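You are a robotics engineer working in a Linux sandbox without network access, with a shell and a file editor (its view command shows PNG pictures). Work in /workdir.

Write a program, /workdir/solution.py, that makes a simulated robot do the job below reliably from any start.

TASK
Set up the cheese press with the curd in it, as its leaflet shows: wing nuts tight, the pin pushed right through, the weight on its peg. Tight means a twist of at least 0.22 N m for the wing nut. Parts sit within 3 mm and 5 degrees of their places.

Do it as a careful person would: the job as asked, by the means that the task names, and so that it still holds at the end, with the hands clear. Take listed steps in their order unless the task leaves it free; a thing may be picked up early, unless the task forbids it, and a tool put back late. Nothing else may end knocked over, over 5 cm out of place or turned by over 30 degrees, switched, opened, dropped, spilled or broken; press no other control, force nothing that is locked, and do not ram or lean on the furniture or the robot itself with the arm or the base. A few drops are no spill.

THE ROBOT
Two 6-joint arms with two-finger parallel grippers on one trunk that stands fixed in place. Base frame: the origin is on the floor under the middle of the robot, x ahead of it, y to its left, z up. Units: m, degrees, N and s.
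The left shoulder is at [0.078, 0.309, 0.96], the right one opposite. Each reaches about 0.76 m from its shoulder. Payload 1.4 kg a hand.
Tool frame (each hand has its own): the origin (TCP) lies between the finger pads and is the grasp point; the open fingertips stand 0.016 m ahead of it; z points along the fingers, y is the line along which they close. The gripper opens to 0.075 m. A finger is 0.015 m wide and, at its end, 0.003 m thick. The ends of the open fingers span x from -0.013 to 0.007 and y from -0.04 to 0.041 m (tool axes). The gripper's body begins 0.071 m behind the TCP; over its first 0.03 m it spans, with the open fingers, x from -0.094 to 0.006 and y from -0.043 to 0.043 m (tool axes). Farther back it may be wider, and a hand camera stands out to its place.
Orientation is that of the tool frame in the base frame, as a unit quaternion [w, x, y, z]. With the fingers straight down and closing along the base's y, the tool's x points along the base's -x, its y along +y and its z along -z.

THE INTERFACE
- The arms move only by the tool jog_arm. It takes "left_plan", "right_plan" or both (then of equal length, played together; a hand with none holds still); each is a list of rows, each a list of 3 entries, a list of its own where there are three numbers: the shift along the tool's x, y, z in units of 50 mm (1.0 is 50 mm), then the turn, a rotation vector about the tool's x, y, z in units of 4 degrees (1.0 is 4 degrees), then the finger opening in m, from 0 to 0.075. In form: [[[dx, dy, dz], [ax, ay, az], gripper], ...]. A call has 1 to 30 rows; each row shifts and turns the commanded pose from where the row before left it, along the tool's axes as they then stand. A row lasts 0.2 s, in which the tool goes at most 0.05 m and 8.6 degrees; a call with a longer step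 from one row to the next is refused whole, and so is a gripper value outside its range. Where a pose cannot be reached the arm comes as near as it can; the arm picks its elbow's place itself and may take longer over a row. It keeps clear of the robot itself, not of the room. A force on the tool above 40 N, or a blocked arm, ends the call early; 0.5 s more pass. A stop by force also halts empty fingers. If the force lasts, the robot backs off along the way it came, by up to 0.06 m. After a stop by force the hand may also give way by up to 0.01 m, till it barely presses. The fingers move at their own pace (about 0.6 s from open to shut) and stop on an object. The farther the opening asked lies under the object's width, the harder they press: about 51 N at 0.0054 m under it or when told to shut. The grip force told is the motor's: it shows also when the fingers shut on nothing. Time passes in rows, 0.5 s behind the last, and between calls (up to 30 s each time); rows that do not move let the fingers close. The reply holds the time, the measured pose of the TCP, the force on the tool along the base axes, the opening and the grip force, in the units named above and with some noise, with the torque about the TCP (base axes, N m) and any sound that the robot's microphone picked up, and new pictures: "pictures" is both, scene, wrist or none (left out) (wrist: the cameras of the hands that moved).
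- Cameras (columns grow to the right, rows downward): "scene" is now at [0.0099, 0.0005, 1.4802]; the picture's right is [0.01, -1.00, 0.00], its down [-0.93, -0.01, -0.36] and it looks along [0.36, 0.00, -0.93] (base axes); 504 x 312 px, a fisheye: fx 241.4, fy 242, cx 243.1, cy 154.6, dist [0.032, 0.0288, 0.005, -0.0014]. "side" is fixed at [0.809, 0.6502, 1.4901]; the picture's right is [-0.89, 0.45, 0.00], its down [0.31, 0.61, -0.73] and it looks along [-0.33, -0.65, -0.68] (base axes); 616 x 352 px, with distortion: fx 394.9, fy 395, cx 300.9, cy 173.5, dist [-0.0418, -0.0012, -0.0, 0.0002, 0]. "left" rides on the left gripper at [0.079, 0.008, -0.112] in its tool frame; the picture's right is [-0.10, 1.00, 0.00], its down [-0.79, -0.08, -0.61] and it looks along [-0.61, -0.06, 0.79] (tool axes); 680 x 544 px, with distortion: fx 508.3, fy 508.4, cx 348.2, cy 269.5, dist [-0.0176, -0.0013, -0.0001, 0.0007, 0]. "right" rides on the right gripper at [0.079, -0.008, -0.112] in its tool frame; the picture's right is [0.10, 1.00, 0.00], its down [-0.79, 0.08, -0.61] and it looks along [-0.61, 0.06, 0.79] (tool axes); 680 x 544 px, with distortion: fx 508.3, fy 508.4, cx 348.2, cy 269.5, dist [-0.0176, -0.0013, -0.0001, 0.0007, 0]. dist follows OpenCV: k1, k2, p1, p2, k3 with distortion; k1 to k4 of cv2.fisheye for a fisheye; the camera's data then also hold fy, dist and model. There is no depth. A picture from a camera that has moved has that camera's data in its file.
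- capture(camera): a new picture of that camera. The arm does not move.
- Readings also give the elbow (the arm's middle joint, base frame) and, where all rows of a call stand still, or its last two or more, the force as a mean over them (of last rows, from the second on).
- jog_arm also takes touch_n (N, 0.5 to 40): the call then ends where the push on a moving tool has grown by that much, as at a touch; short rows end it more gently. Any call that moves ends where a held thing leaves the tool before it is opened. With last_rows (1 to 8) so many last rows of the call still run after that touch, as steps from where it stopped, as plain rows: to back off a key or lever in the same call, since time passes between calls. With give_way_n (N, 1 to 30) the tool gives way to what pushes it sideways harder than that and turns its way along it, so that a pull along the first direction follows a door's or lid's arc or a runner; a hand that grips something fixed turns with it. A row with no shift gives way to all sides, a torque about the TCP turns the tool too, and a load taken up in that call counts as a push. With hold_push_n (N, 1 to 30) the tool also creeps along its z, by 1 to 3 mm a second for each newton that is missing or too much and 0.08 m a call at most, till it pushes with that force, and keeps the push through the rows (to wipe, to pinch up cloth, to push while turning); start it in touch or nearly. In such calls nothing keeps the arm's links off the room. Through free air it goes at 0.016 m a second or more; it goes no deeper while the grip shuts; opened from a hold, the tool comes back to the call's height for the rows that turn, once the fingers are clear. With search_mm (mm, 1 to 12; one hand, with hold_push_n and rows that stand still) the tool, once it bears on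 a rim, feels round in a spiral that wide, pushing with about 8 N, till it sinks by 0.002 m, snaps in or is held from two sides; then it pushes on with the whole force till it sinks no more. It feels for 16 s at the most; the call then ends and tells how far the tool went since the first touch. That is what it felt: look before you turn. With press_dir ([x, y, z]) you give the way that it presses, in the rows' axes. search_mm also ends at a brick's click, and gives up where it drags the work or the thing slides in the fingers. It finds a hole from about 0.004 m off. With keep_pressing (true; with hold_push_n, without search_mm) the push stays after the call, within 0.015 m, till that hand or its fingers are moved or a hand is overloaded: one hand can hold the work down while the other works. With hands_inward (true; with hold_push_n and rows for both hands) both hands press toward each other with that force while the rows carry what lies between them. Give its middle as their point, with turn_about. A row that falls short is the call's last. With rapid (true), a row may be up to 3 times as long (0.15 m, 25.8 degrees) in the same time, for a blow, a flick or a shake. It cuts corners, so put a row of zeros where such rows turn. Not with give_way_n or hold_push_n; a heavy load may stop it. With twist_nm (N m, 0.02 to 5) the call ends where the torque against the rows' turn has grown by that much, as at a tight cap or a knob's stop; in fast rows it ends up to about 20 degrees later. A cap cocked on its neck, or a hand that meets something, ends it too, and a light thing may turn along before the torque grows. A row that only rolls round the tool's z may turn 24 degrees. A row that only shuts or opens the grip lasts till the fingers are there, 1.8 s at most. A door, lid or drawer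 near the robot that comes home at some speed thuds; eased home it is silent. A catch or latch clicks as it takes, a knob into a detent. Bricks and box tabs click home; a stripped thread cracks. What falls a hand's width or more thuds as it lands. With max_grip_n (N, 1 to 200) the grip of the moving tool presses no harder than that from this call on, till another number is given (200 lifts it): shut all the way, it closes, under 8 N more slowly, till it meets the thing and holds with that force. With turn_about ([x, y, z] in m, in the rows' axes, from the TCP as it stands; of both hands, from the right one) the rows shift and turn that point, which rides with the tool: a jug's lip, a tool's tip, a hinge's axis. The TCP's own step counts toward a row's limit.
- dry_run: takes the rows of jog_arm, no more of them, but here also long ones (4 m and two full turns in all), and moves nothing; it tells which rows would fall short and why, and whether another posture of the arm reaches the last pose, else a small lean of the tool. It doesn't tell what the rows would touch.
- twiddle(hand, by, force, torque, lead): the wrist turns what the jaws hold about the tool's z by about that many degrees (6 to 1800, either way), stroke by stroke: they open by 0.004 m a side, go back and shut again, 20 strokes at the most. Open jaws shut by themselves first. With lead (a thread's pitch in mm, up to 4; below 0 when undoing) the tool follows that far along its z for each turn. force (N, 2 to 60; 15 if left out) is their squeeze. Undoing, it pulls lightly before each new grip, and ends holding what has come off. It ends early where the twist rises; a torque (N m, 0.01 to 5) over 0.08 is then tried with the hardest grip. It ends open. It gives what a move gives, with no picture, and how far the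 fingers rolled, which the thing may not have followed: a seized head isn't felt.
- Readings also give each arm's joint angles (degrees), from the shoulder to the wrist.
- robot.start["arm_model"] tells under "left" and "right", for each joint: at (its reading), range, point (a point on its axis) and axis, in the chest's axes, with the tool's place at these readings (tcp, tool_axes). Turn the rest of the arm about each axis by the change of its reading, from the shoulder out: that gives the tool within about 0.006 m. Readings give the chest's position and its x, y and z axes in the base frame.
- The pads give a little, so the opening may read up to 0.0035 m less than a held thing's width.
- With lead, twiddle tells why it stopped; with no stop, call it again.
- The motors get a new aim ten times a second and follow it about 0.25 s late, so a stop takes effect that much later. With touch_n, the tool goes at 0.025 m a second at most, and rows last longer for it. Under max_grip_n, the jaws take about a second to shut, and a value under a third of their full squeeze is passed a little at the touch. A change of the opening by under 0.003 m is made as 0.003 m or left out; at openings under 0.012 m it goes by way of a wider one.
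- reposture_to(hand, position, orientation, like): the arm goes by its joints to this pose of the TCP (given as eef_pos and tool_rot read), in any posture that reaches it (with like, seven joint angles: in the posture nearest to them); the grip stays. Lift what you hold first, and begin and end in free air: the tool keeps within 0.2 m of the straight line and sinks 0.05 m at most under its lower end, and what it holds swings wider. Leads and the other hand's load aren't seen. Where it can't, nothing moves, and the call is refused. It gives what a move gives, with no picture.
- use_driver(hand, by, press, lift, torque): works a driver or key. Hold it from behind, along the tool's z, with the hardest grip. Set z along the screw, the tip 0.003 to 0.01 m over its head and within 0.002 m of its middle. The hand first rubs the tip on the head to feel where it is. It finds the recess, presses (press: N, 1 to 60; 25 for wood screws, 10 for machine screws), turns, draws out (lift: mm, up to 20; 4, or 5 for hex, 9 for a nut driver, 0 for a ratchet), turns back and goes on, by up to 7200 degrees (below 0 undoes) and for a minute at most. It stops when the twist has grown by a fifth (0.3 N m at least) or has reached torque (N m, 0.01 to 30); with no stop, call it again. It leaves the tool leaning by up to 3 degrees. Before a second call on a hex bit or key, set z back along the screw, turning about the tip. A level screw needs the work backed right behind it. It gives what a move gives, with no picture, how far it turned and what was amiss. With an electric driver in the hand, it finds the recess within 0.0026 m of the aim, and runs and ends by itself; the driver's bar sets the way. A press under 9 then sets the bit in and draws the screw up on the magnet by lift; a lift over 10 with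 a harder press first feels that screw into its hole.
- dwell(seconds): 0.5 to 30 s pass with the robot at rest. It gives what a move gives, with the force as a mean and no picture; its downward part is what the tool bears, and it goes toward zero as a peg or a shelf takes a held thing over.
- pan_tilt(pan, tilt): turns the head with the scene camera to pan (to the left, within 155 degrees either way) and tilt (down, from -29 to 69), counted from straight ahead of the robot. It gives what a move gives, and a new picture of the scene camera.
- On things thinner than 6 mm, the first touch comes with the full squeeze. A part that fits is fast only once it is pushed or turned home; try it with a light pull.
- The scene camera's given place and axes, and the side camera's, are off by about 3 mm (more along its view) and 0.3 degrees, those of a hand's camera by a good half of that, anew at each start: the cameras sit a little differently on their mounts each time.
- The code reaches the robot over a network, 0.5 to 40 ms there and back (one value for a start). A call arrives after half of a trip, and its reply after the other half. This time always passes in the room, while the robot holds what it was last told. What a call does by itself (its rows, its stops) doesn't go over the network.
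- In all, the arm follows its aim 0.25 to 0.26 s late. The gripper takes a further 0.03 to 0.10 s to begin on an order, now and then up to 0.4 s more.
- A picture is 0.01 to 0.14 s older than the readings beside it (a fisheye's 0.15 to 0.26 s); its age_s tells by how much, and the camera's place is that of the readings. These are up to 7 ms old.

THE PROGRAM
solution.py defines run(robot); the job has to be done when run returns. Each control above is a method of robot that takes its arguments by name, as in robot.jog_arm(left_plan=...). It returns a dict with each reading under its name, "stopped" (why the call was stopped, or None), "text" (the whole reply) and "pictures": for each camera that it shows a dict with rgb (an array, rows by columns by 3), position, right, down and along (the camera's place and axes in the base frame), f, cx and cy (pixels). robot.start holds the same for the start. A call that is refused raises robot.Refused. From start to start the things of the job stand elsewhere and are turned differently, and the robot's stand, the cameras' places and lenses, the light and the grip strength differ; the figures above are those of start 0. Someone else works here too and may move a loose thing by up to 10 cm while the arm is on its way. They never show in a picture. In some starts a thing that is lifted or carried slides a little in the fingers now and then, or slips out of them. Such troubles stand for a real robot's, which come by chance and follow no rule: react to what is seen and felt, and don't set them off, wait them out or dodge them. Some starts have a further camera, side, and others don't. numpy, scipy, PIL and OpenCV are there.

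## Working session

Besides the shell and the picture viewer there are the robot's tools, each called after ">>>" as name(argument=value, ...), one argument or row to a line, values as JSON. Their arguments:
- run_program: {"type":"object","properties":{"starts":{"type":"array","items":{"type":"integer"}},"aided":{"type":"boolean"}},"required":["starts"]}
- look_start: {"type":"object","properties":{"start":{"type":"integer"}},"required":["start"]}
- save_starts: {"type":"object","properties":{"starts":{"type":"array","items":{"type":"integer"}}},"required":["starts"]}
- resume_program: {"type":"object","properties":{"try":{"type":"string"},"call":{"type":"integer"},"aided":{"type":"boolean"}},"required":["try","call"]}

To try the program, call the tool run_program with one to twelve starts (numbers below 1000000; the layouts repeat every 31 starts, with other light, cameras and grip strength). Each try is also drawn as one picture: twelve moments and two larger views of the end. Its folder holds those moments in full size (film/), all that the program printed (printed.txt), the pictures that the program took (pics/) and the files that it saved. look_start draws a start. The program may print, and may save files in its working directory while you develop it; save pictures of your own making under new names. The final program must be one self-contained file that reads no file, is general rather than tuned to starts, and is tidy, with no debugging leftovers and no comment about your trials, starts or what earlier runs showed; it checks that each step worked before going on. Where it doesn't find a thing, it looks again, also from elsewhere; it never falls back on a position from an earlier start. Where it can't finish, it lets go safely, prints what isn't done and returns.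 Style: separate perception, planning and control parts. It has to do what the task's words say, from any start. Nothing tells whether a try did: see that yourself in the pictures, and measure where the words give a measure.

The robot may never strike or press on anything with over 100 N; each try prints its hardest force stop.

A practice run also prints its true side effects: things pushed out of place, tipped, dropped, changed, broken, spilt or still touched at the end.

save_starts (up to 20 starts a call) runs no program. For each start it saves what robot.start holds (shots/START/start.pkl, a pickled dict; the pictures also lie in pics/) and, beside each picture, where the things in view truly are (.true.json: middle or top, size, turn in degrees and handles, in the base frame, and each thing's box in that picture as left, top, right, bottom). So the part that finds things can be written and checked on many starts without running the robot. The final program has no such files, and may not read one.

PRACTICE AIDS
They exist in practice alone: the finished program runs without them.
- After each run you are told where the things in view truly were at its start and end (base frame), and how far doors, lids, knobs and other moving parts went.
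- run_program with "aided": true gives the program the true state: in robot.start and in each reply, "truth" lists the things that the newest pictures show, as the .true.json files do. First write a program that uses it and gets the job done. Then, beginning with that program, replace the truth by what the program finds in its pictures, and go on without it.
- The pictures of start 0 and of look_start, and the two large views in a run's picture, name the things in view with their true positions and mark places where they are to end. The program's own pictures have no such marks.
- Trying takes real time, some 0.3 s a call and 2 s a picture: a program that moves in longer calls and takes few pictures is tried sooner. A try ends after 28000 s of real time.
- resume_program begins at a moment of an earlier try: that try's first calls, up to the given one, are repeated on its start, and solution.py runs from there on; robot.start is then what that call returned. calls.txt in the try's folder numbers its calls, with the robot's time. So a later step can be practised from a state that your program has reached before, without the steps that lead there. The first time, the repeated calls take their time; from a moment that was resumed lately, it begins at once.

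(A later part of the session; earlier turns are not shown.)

```bash
cd /workdir/tmp && cat > p12.py <<'E'
from sv import *
np.set_printoptions(precision=2)
st=pickle.load(open('/workdir/shots/0/start.pkl','rb')); CH={h:Chain(st,h) for h in HANDS}
sp=np.array([.08,.05,.05,.15,.15,.15])*DEG
def build(feat,nominal=None,bs=12,bt=.4):
  A=[];B=[];LD=0
  for s in STARTS:
    F=pickle.load(open(f'fv{s}.pkl','rb'))
    for h in HANDS:
        if (s,h)==(16,'right'): continue
        D=[f for f in F if f[0]==h and f[7]>0.65 and f[8]>100]; ch=CH[h]; sg=1 if h=='left' else -1
        pri=np.r_[np.array([.6,.8,1.5,3,2,2])*DEG,spread_of(1.7,.17),spread_of(bs,[bt,bt,.01])]
        N=np.zeros((3,6))
        if nominal is not None:
            p=np.array(nominal)*[1,sg,1]; S=ch.screws(ch.solve(pose_of(tool_axes(0,0),p))); N=S[:3]+np.cross(S[3:].T,p).T
        def res(x,f,g=None):
            _,q,hd,Tr,mount,C,cov,_,_=f
            centre=carry(Tr,[-0.04,0,-0.14]); ld=ch.screws(q).T@np.r_[-12*Z,np.cross(centre,-12*Z)]
            S=ch.screws(q); S[:3]+=np.cross(S[3:].T,C[:3,3]).T
            L=np.linalg.cholesky(np.linalg.inv(cov+S@np.diag(sp**2)@S.T+np.diag(spread_of(.3,.02)**2))).T
            if g: 
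                tilt=[np.r_[np.cross(a,C[:3,3]-ch.foot),a]*DEG for a in (X*sg,Y)]+[np.r_[a,0,0,0]*MM for a in (X,Y*sg,Z)]
                return L@np.c_[S@feat(q,hd,ld).T*DEG,np.array(tilt).T]
            P=shift(x[12:15]-N@x[:6])@turn(x[15:18],ch.foot)@ch.tool(q+x[:6])@shift(x[6:9])@mount@turn(x[9:12])
            return L@np.r_[P[:3,3]-C[:3,3],rotation_vector(P@inverse(C))]
        x=np.zeros(18); R=lambda x:np.concatenate([res(x,f) for f in D]+[x/pri])
        for it in range(2):
            r=R(x); J=np.stack([(R(x+np.eye(18)[k]*1e-5)-r)/1e-5 for k in range(18)],1); x-=np.linalg.lstsq(J,r,rcond=None)[0]
        r=R(x); G=np.vstack([res(x,f,1) for f in D]); G=np.vstack([G,np.zeros((18,G.shape[1]))]); Pj=np.eye(len(r))-J@np.linalg.pinv(J)
        A.append(Pj@G); B.append(Pj@r); LD+=np.linalg.slogdet((J*pri).T@(J*pri))[1]
  return np.vstack(A),np.concatenate(B),LD
I=np.eye(6)
names=[f'play{j+1}' for j in range(6)]+[f'sag{j+1}' for j in range(1,5)]+['slack4','slack5','play4free']+[f'gain{j+1}' for j in range(6)]+['tx','ty','bx','by','bz']
def feat(q,hd,ld): return np.array([-hd*I[j] for j in range(6)]+[ld*I[j] for j in range(1,5)]+[np.tanh(ld/0.08)*I[j] for j in (3,4)]+[-hd*I[3]*np.exp(-(ld/0.1)**2)]+[(q-np.array([0,20,90,70,90,0])*DEG)*I[j] for j in range(6)])
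def solve(A,b,use):
    k=[names.index(n) for n in use]; g=-np.linalg.lstsq(A[:,k],b,rcond=None)[0]; r=b+A[:,k]@g; sd=np.sqrt(np.diag(np.linalg.inv(A[:,k].T@A[:,k])))
    return r@r,' '.join(f'{n} {v:.2f}±{e:.2f}' for n,v,e in zip(use,g,sd))
A,b,LD=build(feat); print(len(b)-18*23,LD,solve(A,b,names)); core=names[:13]+names[-5:]; print(solve(A,b,core))
for nom in ([.4,.15,.8],[.45,.3,.8],[.4,.3,.9],[.35,.15,.9],[.5,.15,.8],[.45,0,.85]):
    A,b,LD=build(feat,nom,3); c=solve(A,b,core); print(nom,c[0],c[0]+LD)
E
python3 p12.py
```

```text
942 1565.7856970827663 (np.float64(906.7332465770037), 'play1 0.12±0.01 play2 0.06±0.02 play3 -0.02±0.03 play4 0.06±0.03 play5 0.07±0.02 play6 0.07±0.03 sag2 0.09±0.04 sag3 -0.02±0.08 sag4 0.14±0.18 sag5 -0.48±1.09 slack4 0.15±0.07 slack5 0.24±0.10 play4free -0.11±0.05 gain1 -0.01±0.03 gain2 0.09±0.14 gain3 -0.07±0.10 gain4 0.16±0.24 gain5 -0.20±0.28 gain6 -0.04±0.02 tx 0.16±0.09 ty -0.63±0.10 bx -0.52±2.52 by 1.75±2.51 bz -0.25±2.65')
(np.float64(915.1887933596641), 'play1 0.11±0.01 play2 0.07±0.01 play3 0.00±0.02 play4 0.05±0.02 play5 0.07±0.02 play6 0.10±0.02 sag2 0.13±0.01 sag3 -0.08±0.07 sag4 0.16±0.16 sag5 0.14±0.84 slack4 0.12±0.06 slack5 0.23±0.10 play4free -0.11±0.05 tx 0.16±0.09 ty -0.63±0.09 bx -0.46±2.51 by 1.76±2.51 bz -0.59±2.63')
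[0.4, 0.15, 0.8] 944.9419215222647 2329.4948163358945
[0.45, 0.3, 0.8] 921.4857358802535 2305.9213133078897
[0.4, 0.3, 0.9] 913.9166424649502 2294.510219014862
[0.35, 0.15, 0.9] 943.8789098662096 2324.153375093549
[0.5, 0.15, 0.8] 940.7938821847619 2321.8970552865776
numpy/linalg/_linalg.py:2431: RuntimeWarning: invalid value encountered in det
  r = _umath_linalg.det(a, signature=signature)
Traceback (most recent call last):
  File "/workdir/tmp/p12.py", line 40, in <module>
    A,b,LD=build(feat,nom,3); c=solve(A,b,core); print(nom,c[0],c[0]+LD)
           ~~~~~^^^^^^^^^^^^
  File "/workdir/tmp/p12.py", line 28, in build
    r=R(x); J=np.stack([(R(x+np.eye(18)[k]*1e-5)-r)/1e-5 for k in range(18)],1); x-=np.linalg.lstsq(J,r,rcond=None)[0]
  File "/workdir/tmp/p12.py", line 26, in <lambda>
    x=np.zeros(18); R=lambda x:np.concatenate([res(x,f) for f in D]+[x/pri])
                                               ~~~^^^^^
  File "/workdir/tmp/p12.py", line 25, in res
    return L@np.r_[P[:3,3]-C[:3,3],rotation_vector(P@inverse(C))]
                                   ~~~~~~~~~~~~~~~^^^^^^^^^^^^^^
  File "/workdir/dev/lib.py", line 42, in rotation_vector
    return Rotation.from_matrix(matrix[..., :3, :3]).as_rotvec()
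           ~~~~~~~~~~~~~~~~~~~~^^^^^^^^^^^^^^^^^^^^^
  File "scipy/spatial/transform/_rotation.pyx", line 1159, in scipy.spatial.transform._rotation.Rotation.from_matrix
numpy.linalg.LinAlgError: SVD did not converge
```

```bash
cd /workdir
python3 - <<'E'
s=open('src/15_chain.py').read()
s=s.replace('''    """Kinematics of one arm: a swivel, three parallel joints, a sideways joint and a roll."""
''','''    """Kinematics of one arm: a swivel, three parallel joints, a sideways joint and a roll.

    stand tells how the whole arm is displaced from where the robot reckons it to be.
    """
''')
s=s.replace('''    def __init__(self, start, hand):
        model, chest''','''    def __init__(self, start, hand, stand=lambda: np.eye(4)):
        self.stand = stand
        model, chest''')
s=s.replace('''self.points)
        for i in range(1, 6):''','''self.points)
        moves[..., 0, :, :] = self.stand() @ moves[..., 0, :, :]
        for i in range(1, 6):''')
s=s.replace('''        wrist = carry(poses, self.wrist_in_tool)
        outward''','''        poses = inverse(self.stand()) @ poses
        wrist = carry(poses, self.wrist_in_tool)
        outward''')
open('src/15_chain.py','w').write(s)
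s=open('src/20_frames.py').read()
a=s.index('class Limb:'); b=s.index('def read_tool')
s=s[:a]+'''class Limb:
    """How an arm's true joint angles, its stand and its camera's mount differ from what is read.

    The readings are about right for the fingertips at a usual working place, so a joint's offset
    turns the hand there without shifting it.
    """

    PLAY = np.array([0.15, 0.05, 0, 0.03, 0.1, 0.1]) * DEG
    SAG = np.array([0, 0.13, 0, 0.16, 0.16, 0]) * DEG
    SLACK = np.array([0, 0, 0, 0.12, 0.2, 0]) * DEG

    def __init__(self, start, hand):
        self.hand, self.side = hand, 1 if hand == "left" else -1
        self.reckoned, self.chain = Chain(start, hand), Chain(start, hand, self.stand)
        usual = np.array([0.4, 0.3 * self.side, 0.9])
        screws = self.reckoned.screws(self.reckoned.solve(pose_of(tool_axes(0, 0), usual)))
        self.drift = screws[:3] + np.cross(screws[3:].T, usual).T
        self.offsets = Error(np.array([0.6, 0.8, 1.5, 3, 2, 2]) * DEG)
        lean = turn(np.array([0.16 * self.side, -0.63, 0]) * DEG, self.reckoned.foot)
        self.footing = Frame(lean, spread_of(3, [0.4, 0.4, 0.01]), pivot=usual)
        mount = inverse(read_tool(start, hand)) @ read_camera(start["pictures"][hand])
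        self.camera = Frame(mount, spread_of(1.7, 0.17), hand)

    def errors(self):
        return [self.offsets, self.footing.error, self.camera.error]

    def stand(self):
        return shift(-self.drift @ self.offsets.value) @ self.footing.local()

    def bend(self, joints, heading):
        """True minus read angles: fixed offsets, gear play behind the last motion, and sag."""
        centre = carry(self.chain.tool(joints), [-0.04, 0, -0.14])
        load = self.chain.screws(joints).T @ np.r_[-12 * Z, np.cross(centre, -12 * Z)]
        return self.offsets.value - self.PLAY * heading + self.SAG * load + self.SLACK * np.tanh(load / 0.08)


class Posture:
    """An arm as it stood at one reading."""

    def __init__(self, limb, joints, heading, gap):
        self.limb, self.read, self.gap = limb, joints, gap
        self.strain = limb.bend(joints, heading) - limb.offsets.value
        self.error = Error(np.array([0.1, 0.06, 0.06, 0.17, 0.17, 0.17]) * DEG)
        self.known = None, None

    def joints(self):
        return self.read + self.strain + self.limb.offsets.value + self.error.value

    def pose(self, postures=None):
        state = np.r_[self.joints(), self.limb.footing.error.value]
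        if not np.array_equal(state, self.known[0]):
            self.known = state, self.limb.chain.tool(self.joints())
        return self.known[1]

    def levers(self, postures):
        screws = self.limb.chain.screws(self.joints())
        unshifted = screws - np.vstack([self.limb.drift, np.zeros((3, 6))])
        return [(self.error, screws), (self.limb.offsets, unshifted)] + self.limb.footing.levers(postures)

    def bodies(self):
        return hand_bodies(self.pose(), self.gap)


'''+s[b:]
open('src/20_frames.py','w').write(s)
s=open('tmp/p4.py').read()
s=s.replace('''                C=limbs[h].chain.tool(v.postures[h].joints()+d)@limbs[h].camera.local()
                sc=sc+sample(g,v.lens.project(carry(inverse(C),p))).sum(1)''','''                C=shift(-d@limbs[h].drift.T)@limbs[h].chain.tool(v.postures[h].joints()+d)@limbs[h].camera.local()
                loc=carry(inverse(C),p)
                sc=sc+(sample(g,v.lens.project(loc))*(C[:,2,3,None]-0.75)/np.maximum(loc[...,2],0.1)**3*0.1).sum(1)''')
s=s.replace("free=[limbs[h].offsets,limbs[h].camera.error]+","free=limbs[h].errors()+").replace("for e in (limbs[h].offsets,limbs[h].camera.error)]","for e in limbs[h].errors()]")
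s=s.replace("{h:(l.offsets.value,l.camera.error.value) for","{h:[e.value for e in l.errors()] for").replace("    for h in HANDS: limbs[h].offsets.value,limbs[h].camera.error.value=L[h]","    for h in HANDS:\n        for e,x in zip(limbs[h].errors(),L[h]): e.value=x")
s=s.replace("print('   coarse',np.round(mean/DEG,1))","co.append(np.round(mean/DEG,1))").replace("    rng=np.random.default_rng(0)\n","    rng=np.random.default_rng(0); co=[]\n").replace("    print(s,*[np.round","    print(s,*co,'->',*[np.round")
open('tmp/p4.py','w').write(s)
E
./build.sh; cd tmp; export OMP_NUM_THREADS=1 OPENBLAS_NUM_THREADS=1; (time python3 p4.py 0 1 2 3 5 7) > o1 2>&1 & python3 p4.py 11 16 19 21 27 30 > o2 2>&1; wait; cat o1 o2
```

```text
0 [ 0.  -0.1  0.2 -0.9  1.9  0.1] [ 0.8 -0.1  0.5 -1.9  1.   1.5] -> [ 0.9 -0.2  0.6 -1.2  2.3 -0.1] [ 0.4 -0.4 -0.   0.   0.7  0.4] [-3.9  0.4 -1.8] [-0.9 -0.7  0. ]
    board 0.81 board 0.77 base 0.73 dish 0.58 mould 0.74 curd 0.81 follower 0.71 pillar 0.74 pillar 0.62 bridge 0.83 plunger 0.65 lever 0.75 pin 0.76 weight 0.74 nut 0.60 nut 0.56
1 [-0.2 -0.2  0.1 -0.  -2.6 -3.2] [-0.2 -0.1  1.3 -1.2 -0.7  0.7] -> [-0.5  0.  -0.1  0.5 -1.9 -3.1] [-0.4 -0.3  1.2 -0.8 -1.7  1. ] [ 0.2 -0.7 -2.6] [ 0.8 -0.3  3.1]
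    board 0.87 board 0.87 base 0.73 dish 0.79 mould 0.83 curd 0.89 follower 0.78 pillar 0.86 pillar 0.82 bridge 0.86 plunger 0.59 lever 0.84 pin 0.70 weight 0.79 nut 0.59 nut 0.55
2 [-0.9  0.   0.2  3.1 -0.4  1. ] [-0.2 -0.1 -0.1 -2.4 -1.7  3.9] -> [-0.2 -0.3 -1.9  5.7 -0.7  2. ] [-0.4 -0.5  0.2 -2.8 -2.9  4.6] [-1.  -2.5 -1.1] [ 0.3 -1.8  0.2]
    board 0.88 board 0.86 base 0.75 dish 0.80 mould 0.82 curd 0.92 follower 0.76 pillar 0.72 pillar 0.85 bridge 0.85 plunger 0.55 lever 0.76 pin 0.78 weight 0.88 nut 0.56 nut 0.60
3 [-0.1 -0.4  0.2 -3.   2.   0.9] [-0.4  0.1  1.1  0.9 -0.8 -2.1] -> [ 0.1  0.  -0.3 -2.5  1.8  1.8] [-0.7  0.   0.5  0.8 -1.4 -1.1] [ 0.1 -0.2 -0.7] [ 2.2 -1.6 -1.3]
    board 0.87 board 0.82 base 0.77 dish 0.77 mould 0.78 curd 0.92 follower 0.76 pillar 0.52 pillar 0.87 bridge 0.82 plunger 0.62 lever 0.67 pin 0.64 weight 0.77 nut 0.61 nut 0.60
5 [-0.  -0.2  0.3  1.1 -1.2  2.1] [ 0.1  0.3  0.4  1.7 -0.6  1. ] -> [-0.4  0.1  0.3  0.9 -1.1  2.6] [-0.3 -0.1  0.1  2.5 -0.8  0.3] [-0.1 -0.1 -2. ] [ 1.3 -1.3  1.6]
    board 0.90 board 0.87 base 0.76 dish 0.78 mould 0.84 curd 0.87 follower 0.84 pillar 0.91 pillar 0.90 bridge 0.89 plunger 0.64 lever 0.80 pin 0.71 weight 0.80 nut 0.63 nut 0.65
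7 [-0.1 -0.3  0.6 -1.4 -1.7  0.8] [ 0.2 -0.4  0.4 -1.5 -0.2 -0.7] -> [-0.5  0.4 -0.2 -0.2 -1.4  0.8] [ 0.1  0.3 -0.6  0.2 -0.4 -1.3] [ 0.4 -2.1 -0.4] [ 2.2 -1.2 -0.9]
    board 0.78 board 0.87 base 0.72 dish 0.76 mould 0.80 curd 0.77 follower 0.77 pillar 0.84 pillar 0.74 bridge 0.90 plunger 0.50 lever 0.74 pin 0.74 weight 0.81 nut 0.56 nut 0.59

real	0m34.198s
user	0m33.679s
sys	0m0.218s
11 [-0.6 -0.2  0.7  0.6  2.   1.9] [-0.6 -0.3  0.1 -0.8 -1.3  0.4] -> [ 0.7 -0.5 -0.4  1.6  2.3  2.5] [-0.5  0.1  0.  -0.4 -1.9 -0.2] [ 0.8 -1.8 -3.3] [-1.6 -0.9  1. ]
    board 0.91 board 0.88 base 0.78 dish 0.76 mould 0.83 curd 0.95 follower 0.85 pillar 0.89 pillar 0.91 bridge 0.75 plunger 0.77 lever 0.81 pin 0.70 weight 0.78 nut 0.60 nut 0.62
16 [-0.1  0.   0.4  0.7 -1.4  2.8] [-0.   0.2  0.1 -5.1  1.  -1.4] -> [ 0.1  0.5  0.1  0.7 -0.8  2.2] [ 0.5 -0.5 -0.2 -4.2  0.9 -2.1] [ 0.2 -1.1 -2.9] [-0.2 -0.9  2.1]
    board 0.80 board 0.82 base 0.69 dish 0.76 mould 0.78 curd 0.86 follower 0.76 pillar 0.89 pillar 0.88 bridge 0.83 plunger 0.63 lever 0.67 pin 0.73 weight 0.90 nut 0.58 nut 0.62
19 [-0.2  0.1 -0.5  2.3  1.3 -0.5] [-0.2 -0.7  0.1 -5.9  0.5  2. ] -> [ 0.4  0.3 -0.   2.2  1.7 -0.6] [-0.  -0.4  2.5 -8.6 -0.3  2.3] [ 2.1 -1.5 -2.5] [ 0.5 -0.5  0.3]
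    board 0.88 board 0.82 base 0.73 dish 0.71 mould 0.73 curd 0.89 follower 0.79 pillar 0.69 pillar 0.80 bridge 0.82 plunger 0.50 lever 0.72 pin 0.69 weight 0.91 nut 0.52 nut 0.58
21 [-0.2 -1.  -0.6 -1.5  0.4  1.8] [ 0.1 -0.1  1.   2.4  1.3 -1.8] -> [ 0.4  0.1  0.  -2.9  1.1  2.2] [ 0.1 -0.4 -0.5  3.8  1.1 -1.1] [-0.2 -1.  -0.9] [-1.2  0.3  3.3]
    board 0.89 board 0.88 base 0.76 dish 0.74 mould 0.81 curd 0.87 follower 0.85 pillar 0.71 pillar 0.84 bridge 0.88 plunger 0.69 lever 0.29 pin 0.69 weight 0.77 nut 0.59 nut 0.63
27 [ 0.1 -0.4  1.5 -0.2 -0.2 -1.8] [-0.4  0.1 -0.1 -0.8  1.4  3. ] -> [ 0.1 -0.1 -0.8  1.1 -0.2 -1.9] [ 0.9  0.2  1.6 -2.2  1.9  3.6] [ 1.8  0.8 -2.4] [ 0.5 -0.5 -0.2]
    board 0.85 board 0.84 base 0.78 dish 0.67 mould 0.72 curd 0.85 follower 0.82 pillar 0.82 pillar 0.81 bridge 0.86 plunger 0.65 lever 0.80 pin 0.71 weight 0.88 nut 0.60 nut 0.63
30 [ 0.  -0.4  0.1 -2.8  0.7  0.6] [-0.1 -0.5  0.  -2.2 -1.3  1.4] -> [ 0.2  0.4  0.  -3.1  1.   0.8] [-0.2 -0.7 -0.2 -1.1 -1.3  0.9] [-0.7 -0.6 -0.3] [ 0.7 -1.5 -2.3]
    board 0.82 board 0.78 base 0.72 dish 0.71 mould 0.72 curd 0.72 follower 0.77 pillar 0.68 pillar 0.74 bridge 0.90 plunger 0.51 lever 0.70 pin 0.69 weight 0.78 nut 0.57 nut 0.61
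```

```bash
cd /workdir/tmp && cat > p13.py <<'E'
from p4 import *
import collections
R=collections.defaultdict(list); rng=np.random.default_rng(0)
for s in STARTS:
    start,limbs,views,things=loaded(s)
    for cam in ('left','right',None):
        V=[v for v in views if v.camera.parent==cam]; rows=collections.defaultdict(list)
        for v in V:
            t=tones(v); eye=v.pose()[:3,3]
            def add(name,P):
                px=v.project(P); k=v.lens.shows(px)&(px[:,1]<435); 
                if k.any(): k[k]=v.unhidden(P[k],things)
                if k.any(): rows[name].append(sample(t,px[k]))
            c=things[2].middle(); P=np.c_[rng.uniform(.33,.62,300),rng.uniform(-.5,.5,300),np.full(300,.7405)]; add('wood',P)
            for th in things:
                sk=th.shape.skin; P=carry(th.pose(),sk[:,0]); n=spin(th.pose(),sk[:,1]); f=np.sum(n*unit(eye-P),1)
                k=rng.uniform(0.25,1,len(f))<f
                for st in set(th.shape.stuffs):
                    m=k&(th.shape.stuffs==st)
                    if m.any(): add(f'{th.kind}:{st}',P[m]+n[m]*0.5*MM)
        ref=np.median(np.vstack(rows['wood']),0); g=np.median(np.vstack(rows['board:green']),0)
        if cam!='right': print(s,cam,ref,g-ref) if s<6 else 0
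        for k,r in rows.items():
            r=np.vstack(r); R[(k,cam is None)].append((r-ref)[rng.permutation(len(r))[:400]])
R={k:np.vstack(v) for k,v in R.items()}; pickle.dump(R,open('col.pkl','wb'))
ims=[]
for (k,sc),r in sorted(R.items(),key=str):
    if sc and k not in('wood','board:green','base:pale'): continue
    if len(r)<150: continue
    im=np.full((220,440,3),255,np.uint8)
    for j,(xs,ys) in enumerate(((r[:,1],r[:,2]),(r[:,1],r[:,0]/2))):
        for g in np.arange(-1,1.01,.5): cv2.line(im,(j*220+int(110+g*100),0),(j*220+int(110+g*100),220),(210,210,210)); cv2.line(im,(j*220,int(110-g*100)),(j*220+220,int(110-g*100)),(210,210,210))
        for x,y in zip(xs[:3000],ys[:3000]): im[int(np.clip(110-y*100,0,219)),j*220+int(np.clip(110+x*100,0,219))]=(160,0,0)
    cv2.putText(im,k+(' scene' if sc else ''),(3,14),0,.5,(0,0,200)); ims.append(im)
sheet(ims,4)
E
python3 p13.py
```

```text
0 left [4.51 0.32 0.84] [-0.09 -0.45 -0.5 ]
0 None [3.91 0.35 1.31] [-0.22 -0.53 -0.67]
1 left [4.36 0.38 1.01] [-0.04 -0.48 -0.63]
1 None [3.78 0.39 1.47] [-0.03 -0.55 -0.75]
2 left [4.69 0.35 0.66] [ 0.02 -0.44 -0.46]
2 None [4.24 0.38 0.96] [-0.05 -0.53 -0.62]
3 left [4.62 0.34 0.77] [ 0.29 -0.44 -0.55]
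3 None [4.08 0.43 1.28] [ 0.02 -0.51 -0.67]
5 left [4.41 0.41 0.78] [ 0.14 -0.47 -0.58]
5 None [3.96 0.43 1.3 ] [ 0.28 -0.52 -0.91]
```

View /workdir/tmp/a.png

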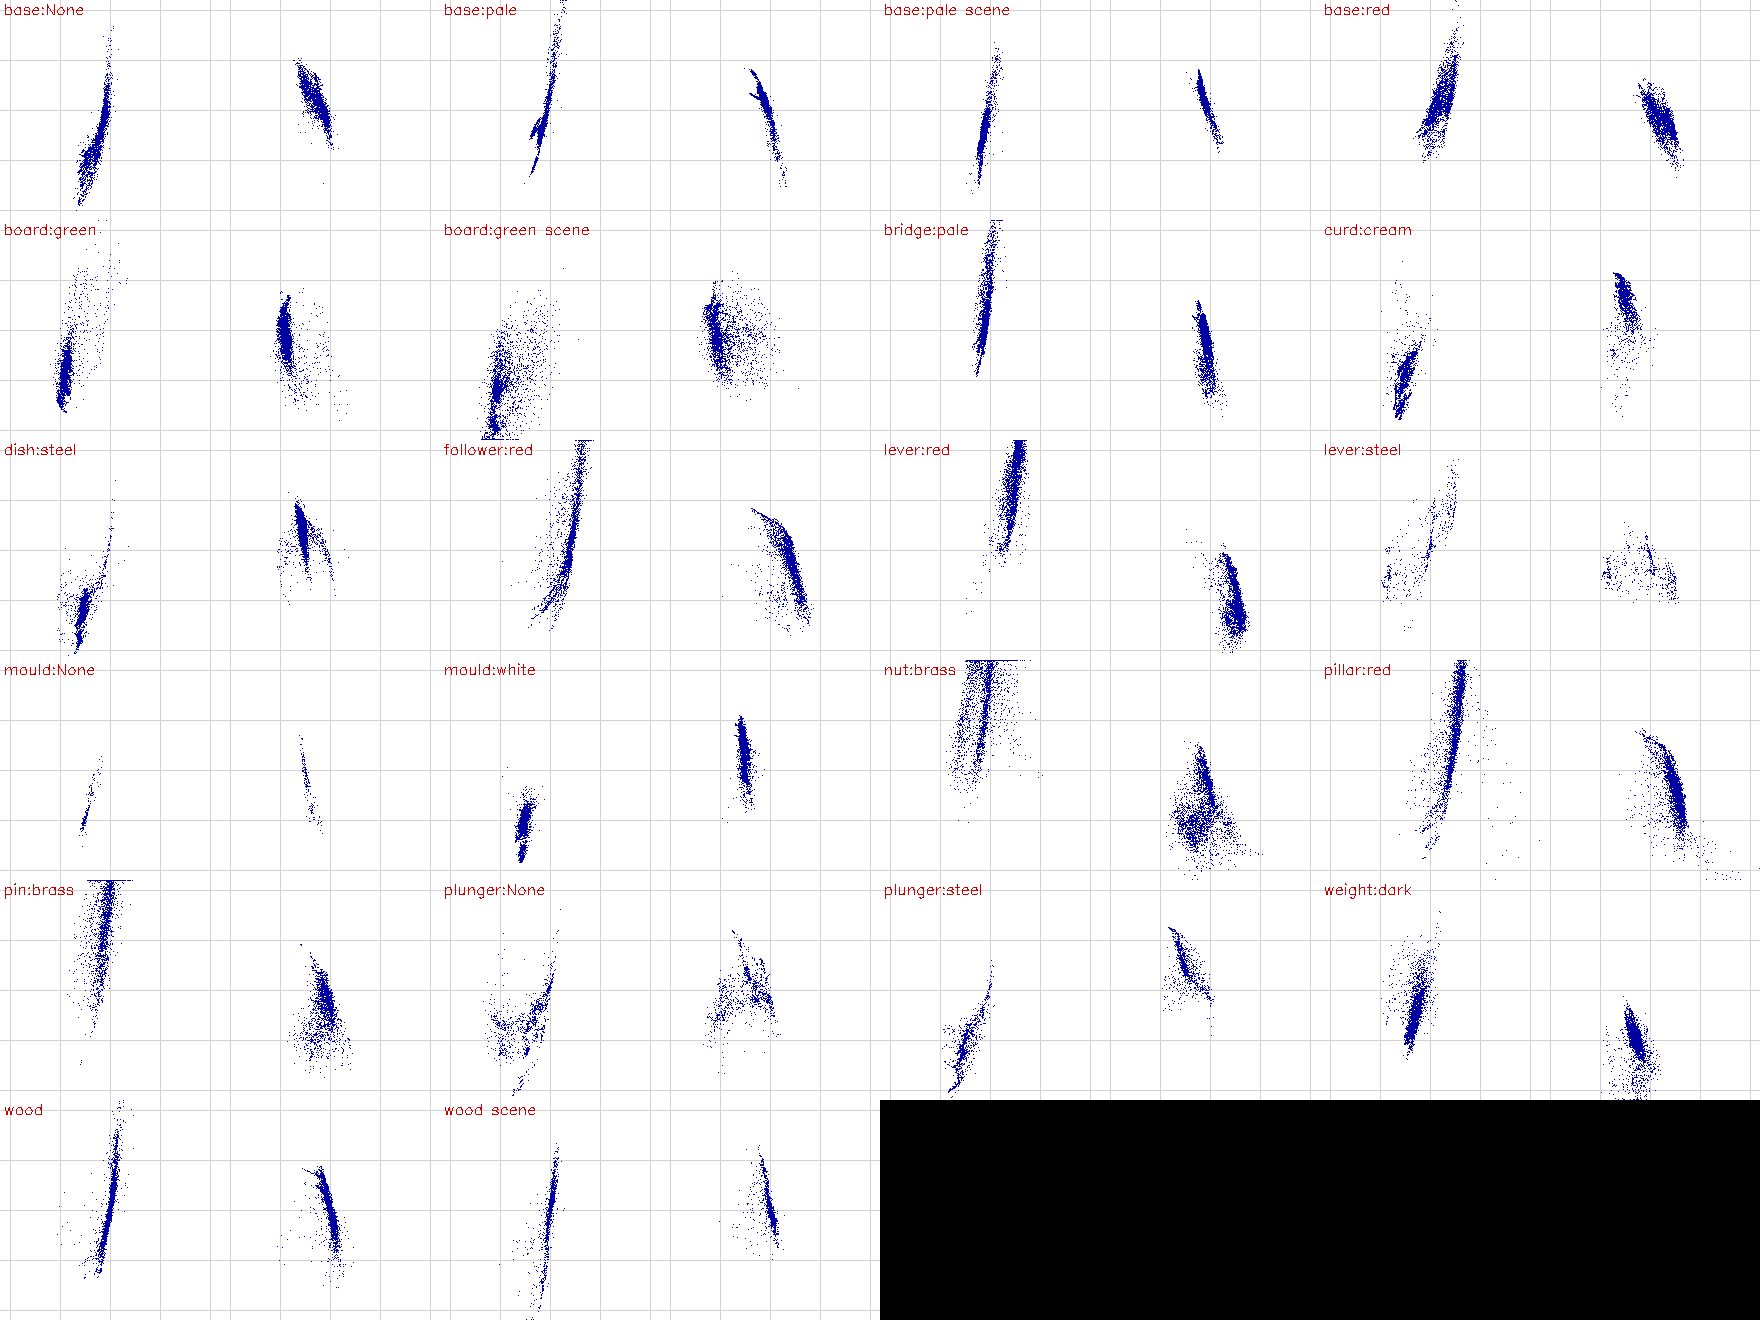

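```bash
cd /workdir/tmp && python3 - <<'E'
s=open('p13.py').read()
s=s.replace("t=tones(v); eye","t=cv2.GaussianBlur(v.rgb.astype(np.float32),(0,0),0.8); eye")
a=s.index("        ref=np.median"); s=s[:a]+'''        R[(s,cam)]={k:np.vstack(r)[rng.permutation(sum(map(len,r)))[:400]] for k,r in rows.items()}
pickle.dump(dict(R),open('col.pkl','wb'))
'''
open('p14.py','w').write(s)
E
python3 p14.py; cat > p15.py <<'E'
from sv import *
from scipy.optimize import minimize
R=pickle.load(open('col.pkl','rb'))
def feat(rgb,p):
    c,k,d=p; t=np.log(rgb+c)-k*np.log(255+d-rgb)
    return t@np.array([[0.3,1,0],[0.6,-1,1],[0.1,0,-1]])
def classes(p,scene=False):
    out={}
    for (s,cam),rows in R.items():
        if (cam is None)!=scene: continue
        ref=np.median(feat(rows['wood'],p),0)
        for k,r in rows.items(): out.setdefault(k,[]).append(feat(r,p)-ref)
    return {k:np.vstack(v) for k,v in out.items()}
def cost(x):
    C=classes([np.exp(x[0]),x[1],np.exp(x[2])]); mad=lambda r:np.median(np.abs(r-np.median(r,0)),0)
    sc=np.abs(np.median(C['board:green'],0))
    return sum(np.sum(np.log(mad(C[k])/sc)[1:]) for k in('wood','base:pale','bridge:pale','pillar:red','lever:red','board:green','mould:white','pin:brass'))
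if __name__=='__main__':
  r=minimize(cost,[np.log(30),0.3,np.log(20)],method='Nelder-Mead',options=dict(maxfev=150)); p=[np.exp(r.x[0]),r.x[1],np.exp(r.x[2])]; print(p,r.fun,cost([np.log(6),0,3]))
  ims=[]
  for sc in (False,True):
   for k,r in sorted(classes(p,sc).items()):
    if sc and k not in('wood','board:green','base:pale') or len(r)<150 or k=='mould:None': continue
    im=np.full((220,440,3),255,np.uint8)
    for j,(xs,ys) in enumerate(((r[:,1]*1.5,r[:,2]*1.5),(r[:,1]*1.5,r[:,0]/2))):
        for g in np.arange(-1,1.01,.5): cv2.line(im,(j*220+int(110+g*100),0),(j*220+int(110+g*100),220),(210,210,210)); cv2.line(im,(j*220,int(110-g*100)),(j*220+220,int(110-g*100)),(210,210,210))
        for x,y in zip(xs[::max(1,len(xs)//3000)],ys[::max(1,len(xs)//3000)]): im[int(np.clip(110-y*100,0,219)),j*220+int(np.clip(110+x*100,0,219))]=(160,0,0)
    cv2.putText(im,k+(' scene' if sc else ''),(3,14),0,.5,(0,0,200)); ims.append(im); print(k,np.median(r,0),1.48*np.median(np.abs(r-np.median(r,0)),0))
  sheet(ims,4)
E
python3 p15.py
```

```text
[np.float64(142.09380684251764), np.float64(-0.039032736049875866), np.float64(318.9961742928481)] -37.36060655327336 -29.023880676304866
base:None [ 0.02 -0.04 -0.06] [0.11 0.02 0.07]
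base:pale [ 0.11 -0.03 -0.02] [0.08 0.01 0.03]
base:red [-0.07  0.03 -0.02] [0.1  0.04 0.02]
board:green [-0.12 -0.21 -0.16] [0.12 0.02 0.03]
bridge:pale [-0.04 -0.03 -0.01] [0.15 0.01 0.02]
curd:cream [ 0.29 -0.12 -0.13] [0.13 0.03 0.03]
dish:steel [ 0.11 -0.13 -0.2 ] [0.13 0.01 0.03]
follower:red [-0.09  0.08 -0.02] [0.15 0.03 0.05]
lever:red [-0.29  0.05 -0.01] [0.13 0.04 0.05]
lever:steel [-0.17 -0.01 -0.04] [0.09 0.09 0.08]
mould:white [ 0.15 -0.12 -0.18] [0.15 0.01 0.02]
nut:brass [-0.2  -0.05  0.05] [0.19 0.07 0.13]
pillar:red [-0.12  0.09  0.01] [0.15 0.03 0.05]
pin:brass [-0.04 -0.02  0.13] [0.17 0.04 0.12]
plunger:None [-0.05 -0.11 -0.14] [0.19 0.09 0.06]
plunger:steel [ 0.17 -0.12 -0.18] [0.17 0.03 0.04]
weight:dark [-0.38 -0.12 -0.18] [0.08 0.01 0.03]
wood [0. 0. 0.] [0.1  0.01 0.02]
base:pale [ 0.08 -0.02 -0.  ] [0.05 0.01 0.03]
board:green [-0.09 -0.2  -0.14] [0.09 0.03 0.03]
wood [0. 0. 0.] [0.08 0.01 0.02]
```

```bash
cd /workdir/tmp && cat > p16.py <<'E'
from p15 import *
ims=[]
K={'wood':(0,120,255),'base:pale':(0,220,220),'bridge:pale':(0,200,160),'board:green':(0,130,0),'pillar:red':(0,0,200),'lever:red':(80,0,120),'pin:brass':(200,0,200),'nut:brass':(255,120,255),'dish:steel':(255,0,0),'plunger:steel':(255,200,0),'mould:white':(150,150,150),'curd:cream':(120,200,120),'weight:dark':(0,0,0)}
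for p,sc in (([60,0.0,100],2.0),([40,0.35,40],1.5),([142,0,300],3.3)):
  C=classes(p)
  for ax in (2,0):
    im=np.full((560,620,3),255,np.uint8)
    for i in range(1200):
      for k,c in K.items():
        r=C[k][(i*7919)%len(C[k])]; cv2.circle(im,(int(380+r[1]*sc*400),int(280-r[ax]*sc*(300 if ax==2 else 150))),1,c,-1)
    cv2.putText(im,str(p),(3,14),0,.5,0); ims.append(im)
for i,(k,c) in enumerate(K.items()): cv2.putText(ims[0],k,(3,34+16*i),0,.5,c)
sheet(ims[0::2]+ims[1::2],3)
E
python3 p16.py
```

```text
(no output)
```

View /workdir/tmp/a.png

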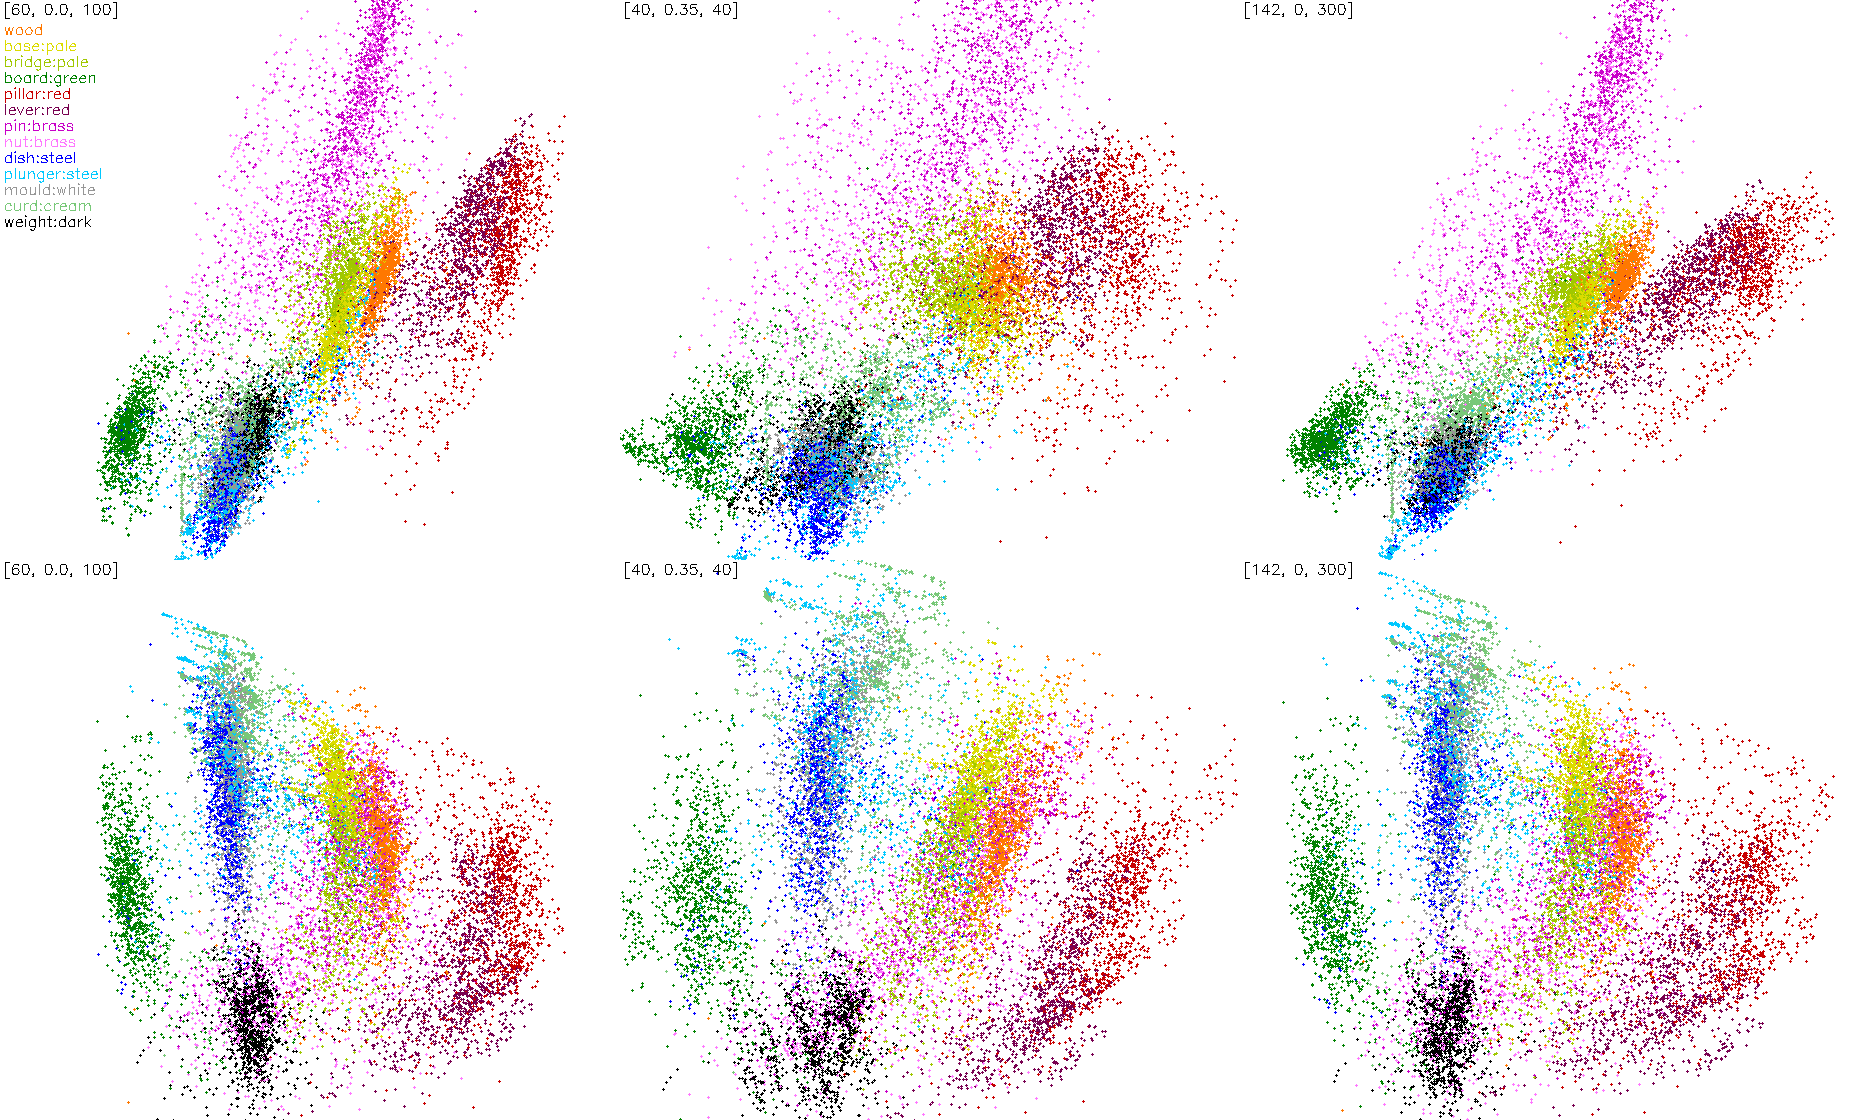

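```bash
cd /workdir/tmp && cat > p17.py <<'E'
from sv import *
R=pickle.load(open('col.pkl','rb'))
M=np.array([[0.3,1,0],[0.6,-1.25,1],[0.1,0.25,-1]])
feat=lambda rgb:np.log(rgb+60)@M
G={'wood':['wood'],'pale':['base:pale','bridge:pale'],'green':['board:green'],'red':['pillar:red','lever:red','follower:red'],'brass':['pin:brass','nut:brass'],'grey':['dish:steel','mould:white','curd:cream'],'dark':['weight:dark']}
def classes(scene):
    out={}
    for (s,cam),rows in R.items():
        if (cam is None)!=scene: continue
        ref=np.median(feat(rows['wood']),0)
        for k,r in rows.items(): out.setdefault(k,[]).append(feat(r)-ref)
    return {k:np.vstack(v) for k,v in out.items()}
C=classes(False); P={}
np.set_printoptions(precision=3)
for g,ks in G.items():
    r=np.vstack([C[k][::max(1,len(C[k])//2000)] for k in ks]); q=np.percentile(r,[16,84],axis=0); P[g]=(q.mean(0),(q[1]-q[0])/2); print(g,*P[g])
np.set_printoptions(precision=2)
for sc in (False,True):
  print(list(G))
  for k,r in sorted(classes(sc).items()):
    if len(r)<100 or sc and k not in('wood','base:pale','board:green'): continue
    ll=np.array([-4.5*np.log1p(np.sum(((r-m)/s)**2,1)/6)-np.log(s).sum() for m,s in P.values()])
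    print('%15s'%k,np.bincount(ll.argmax(0),minlength=7)/len(r))
E
python3 p17.py
```

```text
wood [-0.002 -0.002 -0.006] [0.154 0.01  0.06 ]
pale [-0.001 -0.04  -0.029] [0.232 0.015 0.072]
green [-0.169 -0.243 -0.248] [0.2   0.02  0.063]
red [-0.253  0.112  0.012] [0.268 0.038 0.117]
brass [-0.204 -0.119  0.205] [0.31  0.047 0.195]
grey [ 0.22  -0.109 -0.302] [0.239 0.017 0.066]
dark [-0.622 -0.096 -0.258] [0.125 0.016 0.052]
['wood', 'pale', 'green', 'red', 'brass', 'grey', 'dark']
      base:None [0.05 0.68 0.   0.   0.   0.26 0.  ]
      base:pale [0.12 0.86 0.   0.   0.01 0.02 0.  ]
       base:red [0.25 0.02 0.   0.73 0.   0.   0.  ]
    board:green [0.   0.01 0.94 0.   0.03 0.01 0.  ]
    bridge:pale [0.02 0.83 0.   0.   0.14 0.   0.  ]
     curd:cream [0.   0.05 0.03 0.   0.02 0.89 0.  ]
     dish:steel [0.02 0.04 0.03 0.   0.   0.9  0.01]
   follower:red [0.02 0.02 0.   0.94 0.   0.   0.01]
      lever:red [0.05 0.02 0.   0.92 0.   0.   0.01]
    lever:steel [0.26 0.1  0.26 0.27 0.03 0.06 0.02]
     mould:None [0.   0.   0.   0.   0.   0.64 0.36]
    mould:white [0.   0.01 0.   0.   0.   0.96 0.02]
      nut:brass [0.02 0.05 0.04 0.04 0.83 0.   0.02]
     pillar:red [0.01 0.01 0.   0.97 0.   0.   0.01]
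      pin:brass [0.01 0.07 0.01 0.   0.89 0.01 0.01]
   plunger:None [0.15 0.2  0.27 0.   0.05 0.32 0.01]
  plunger:steel [0.09 0.13 0.04 0.   0.   0.74 0.  ]
    weight:dark [0.   0.01 0.02 0.   0.01 0.   0.96]
           wood [0.9  0.08 0.   0.   0.   0.01 0.  ]
['wood', 'pale', 'green', 'red', 'brass', 'grey', 'dark']
      base:pale [0.14 0.86 0.   0.   0.   0.   0.  ]
    board:green [0.01 0.03 0.84 0.   0.04 0.05 0.02]
           wood [0.89 0.07 0.   0.01 0.01 0.02 0.  ]
```

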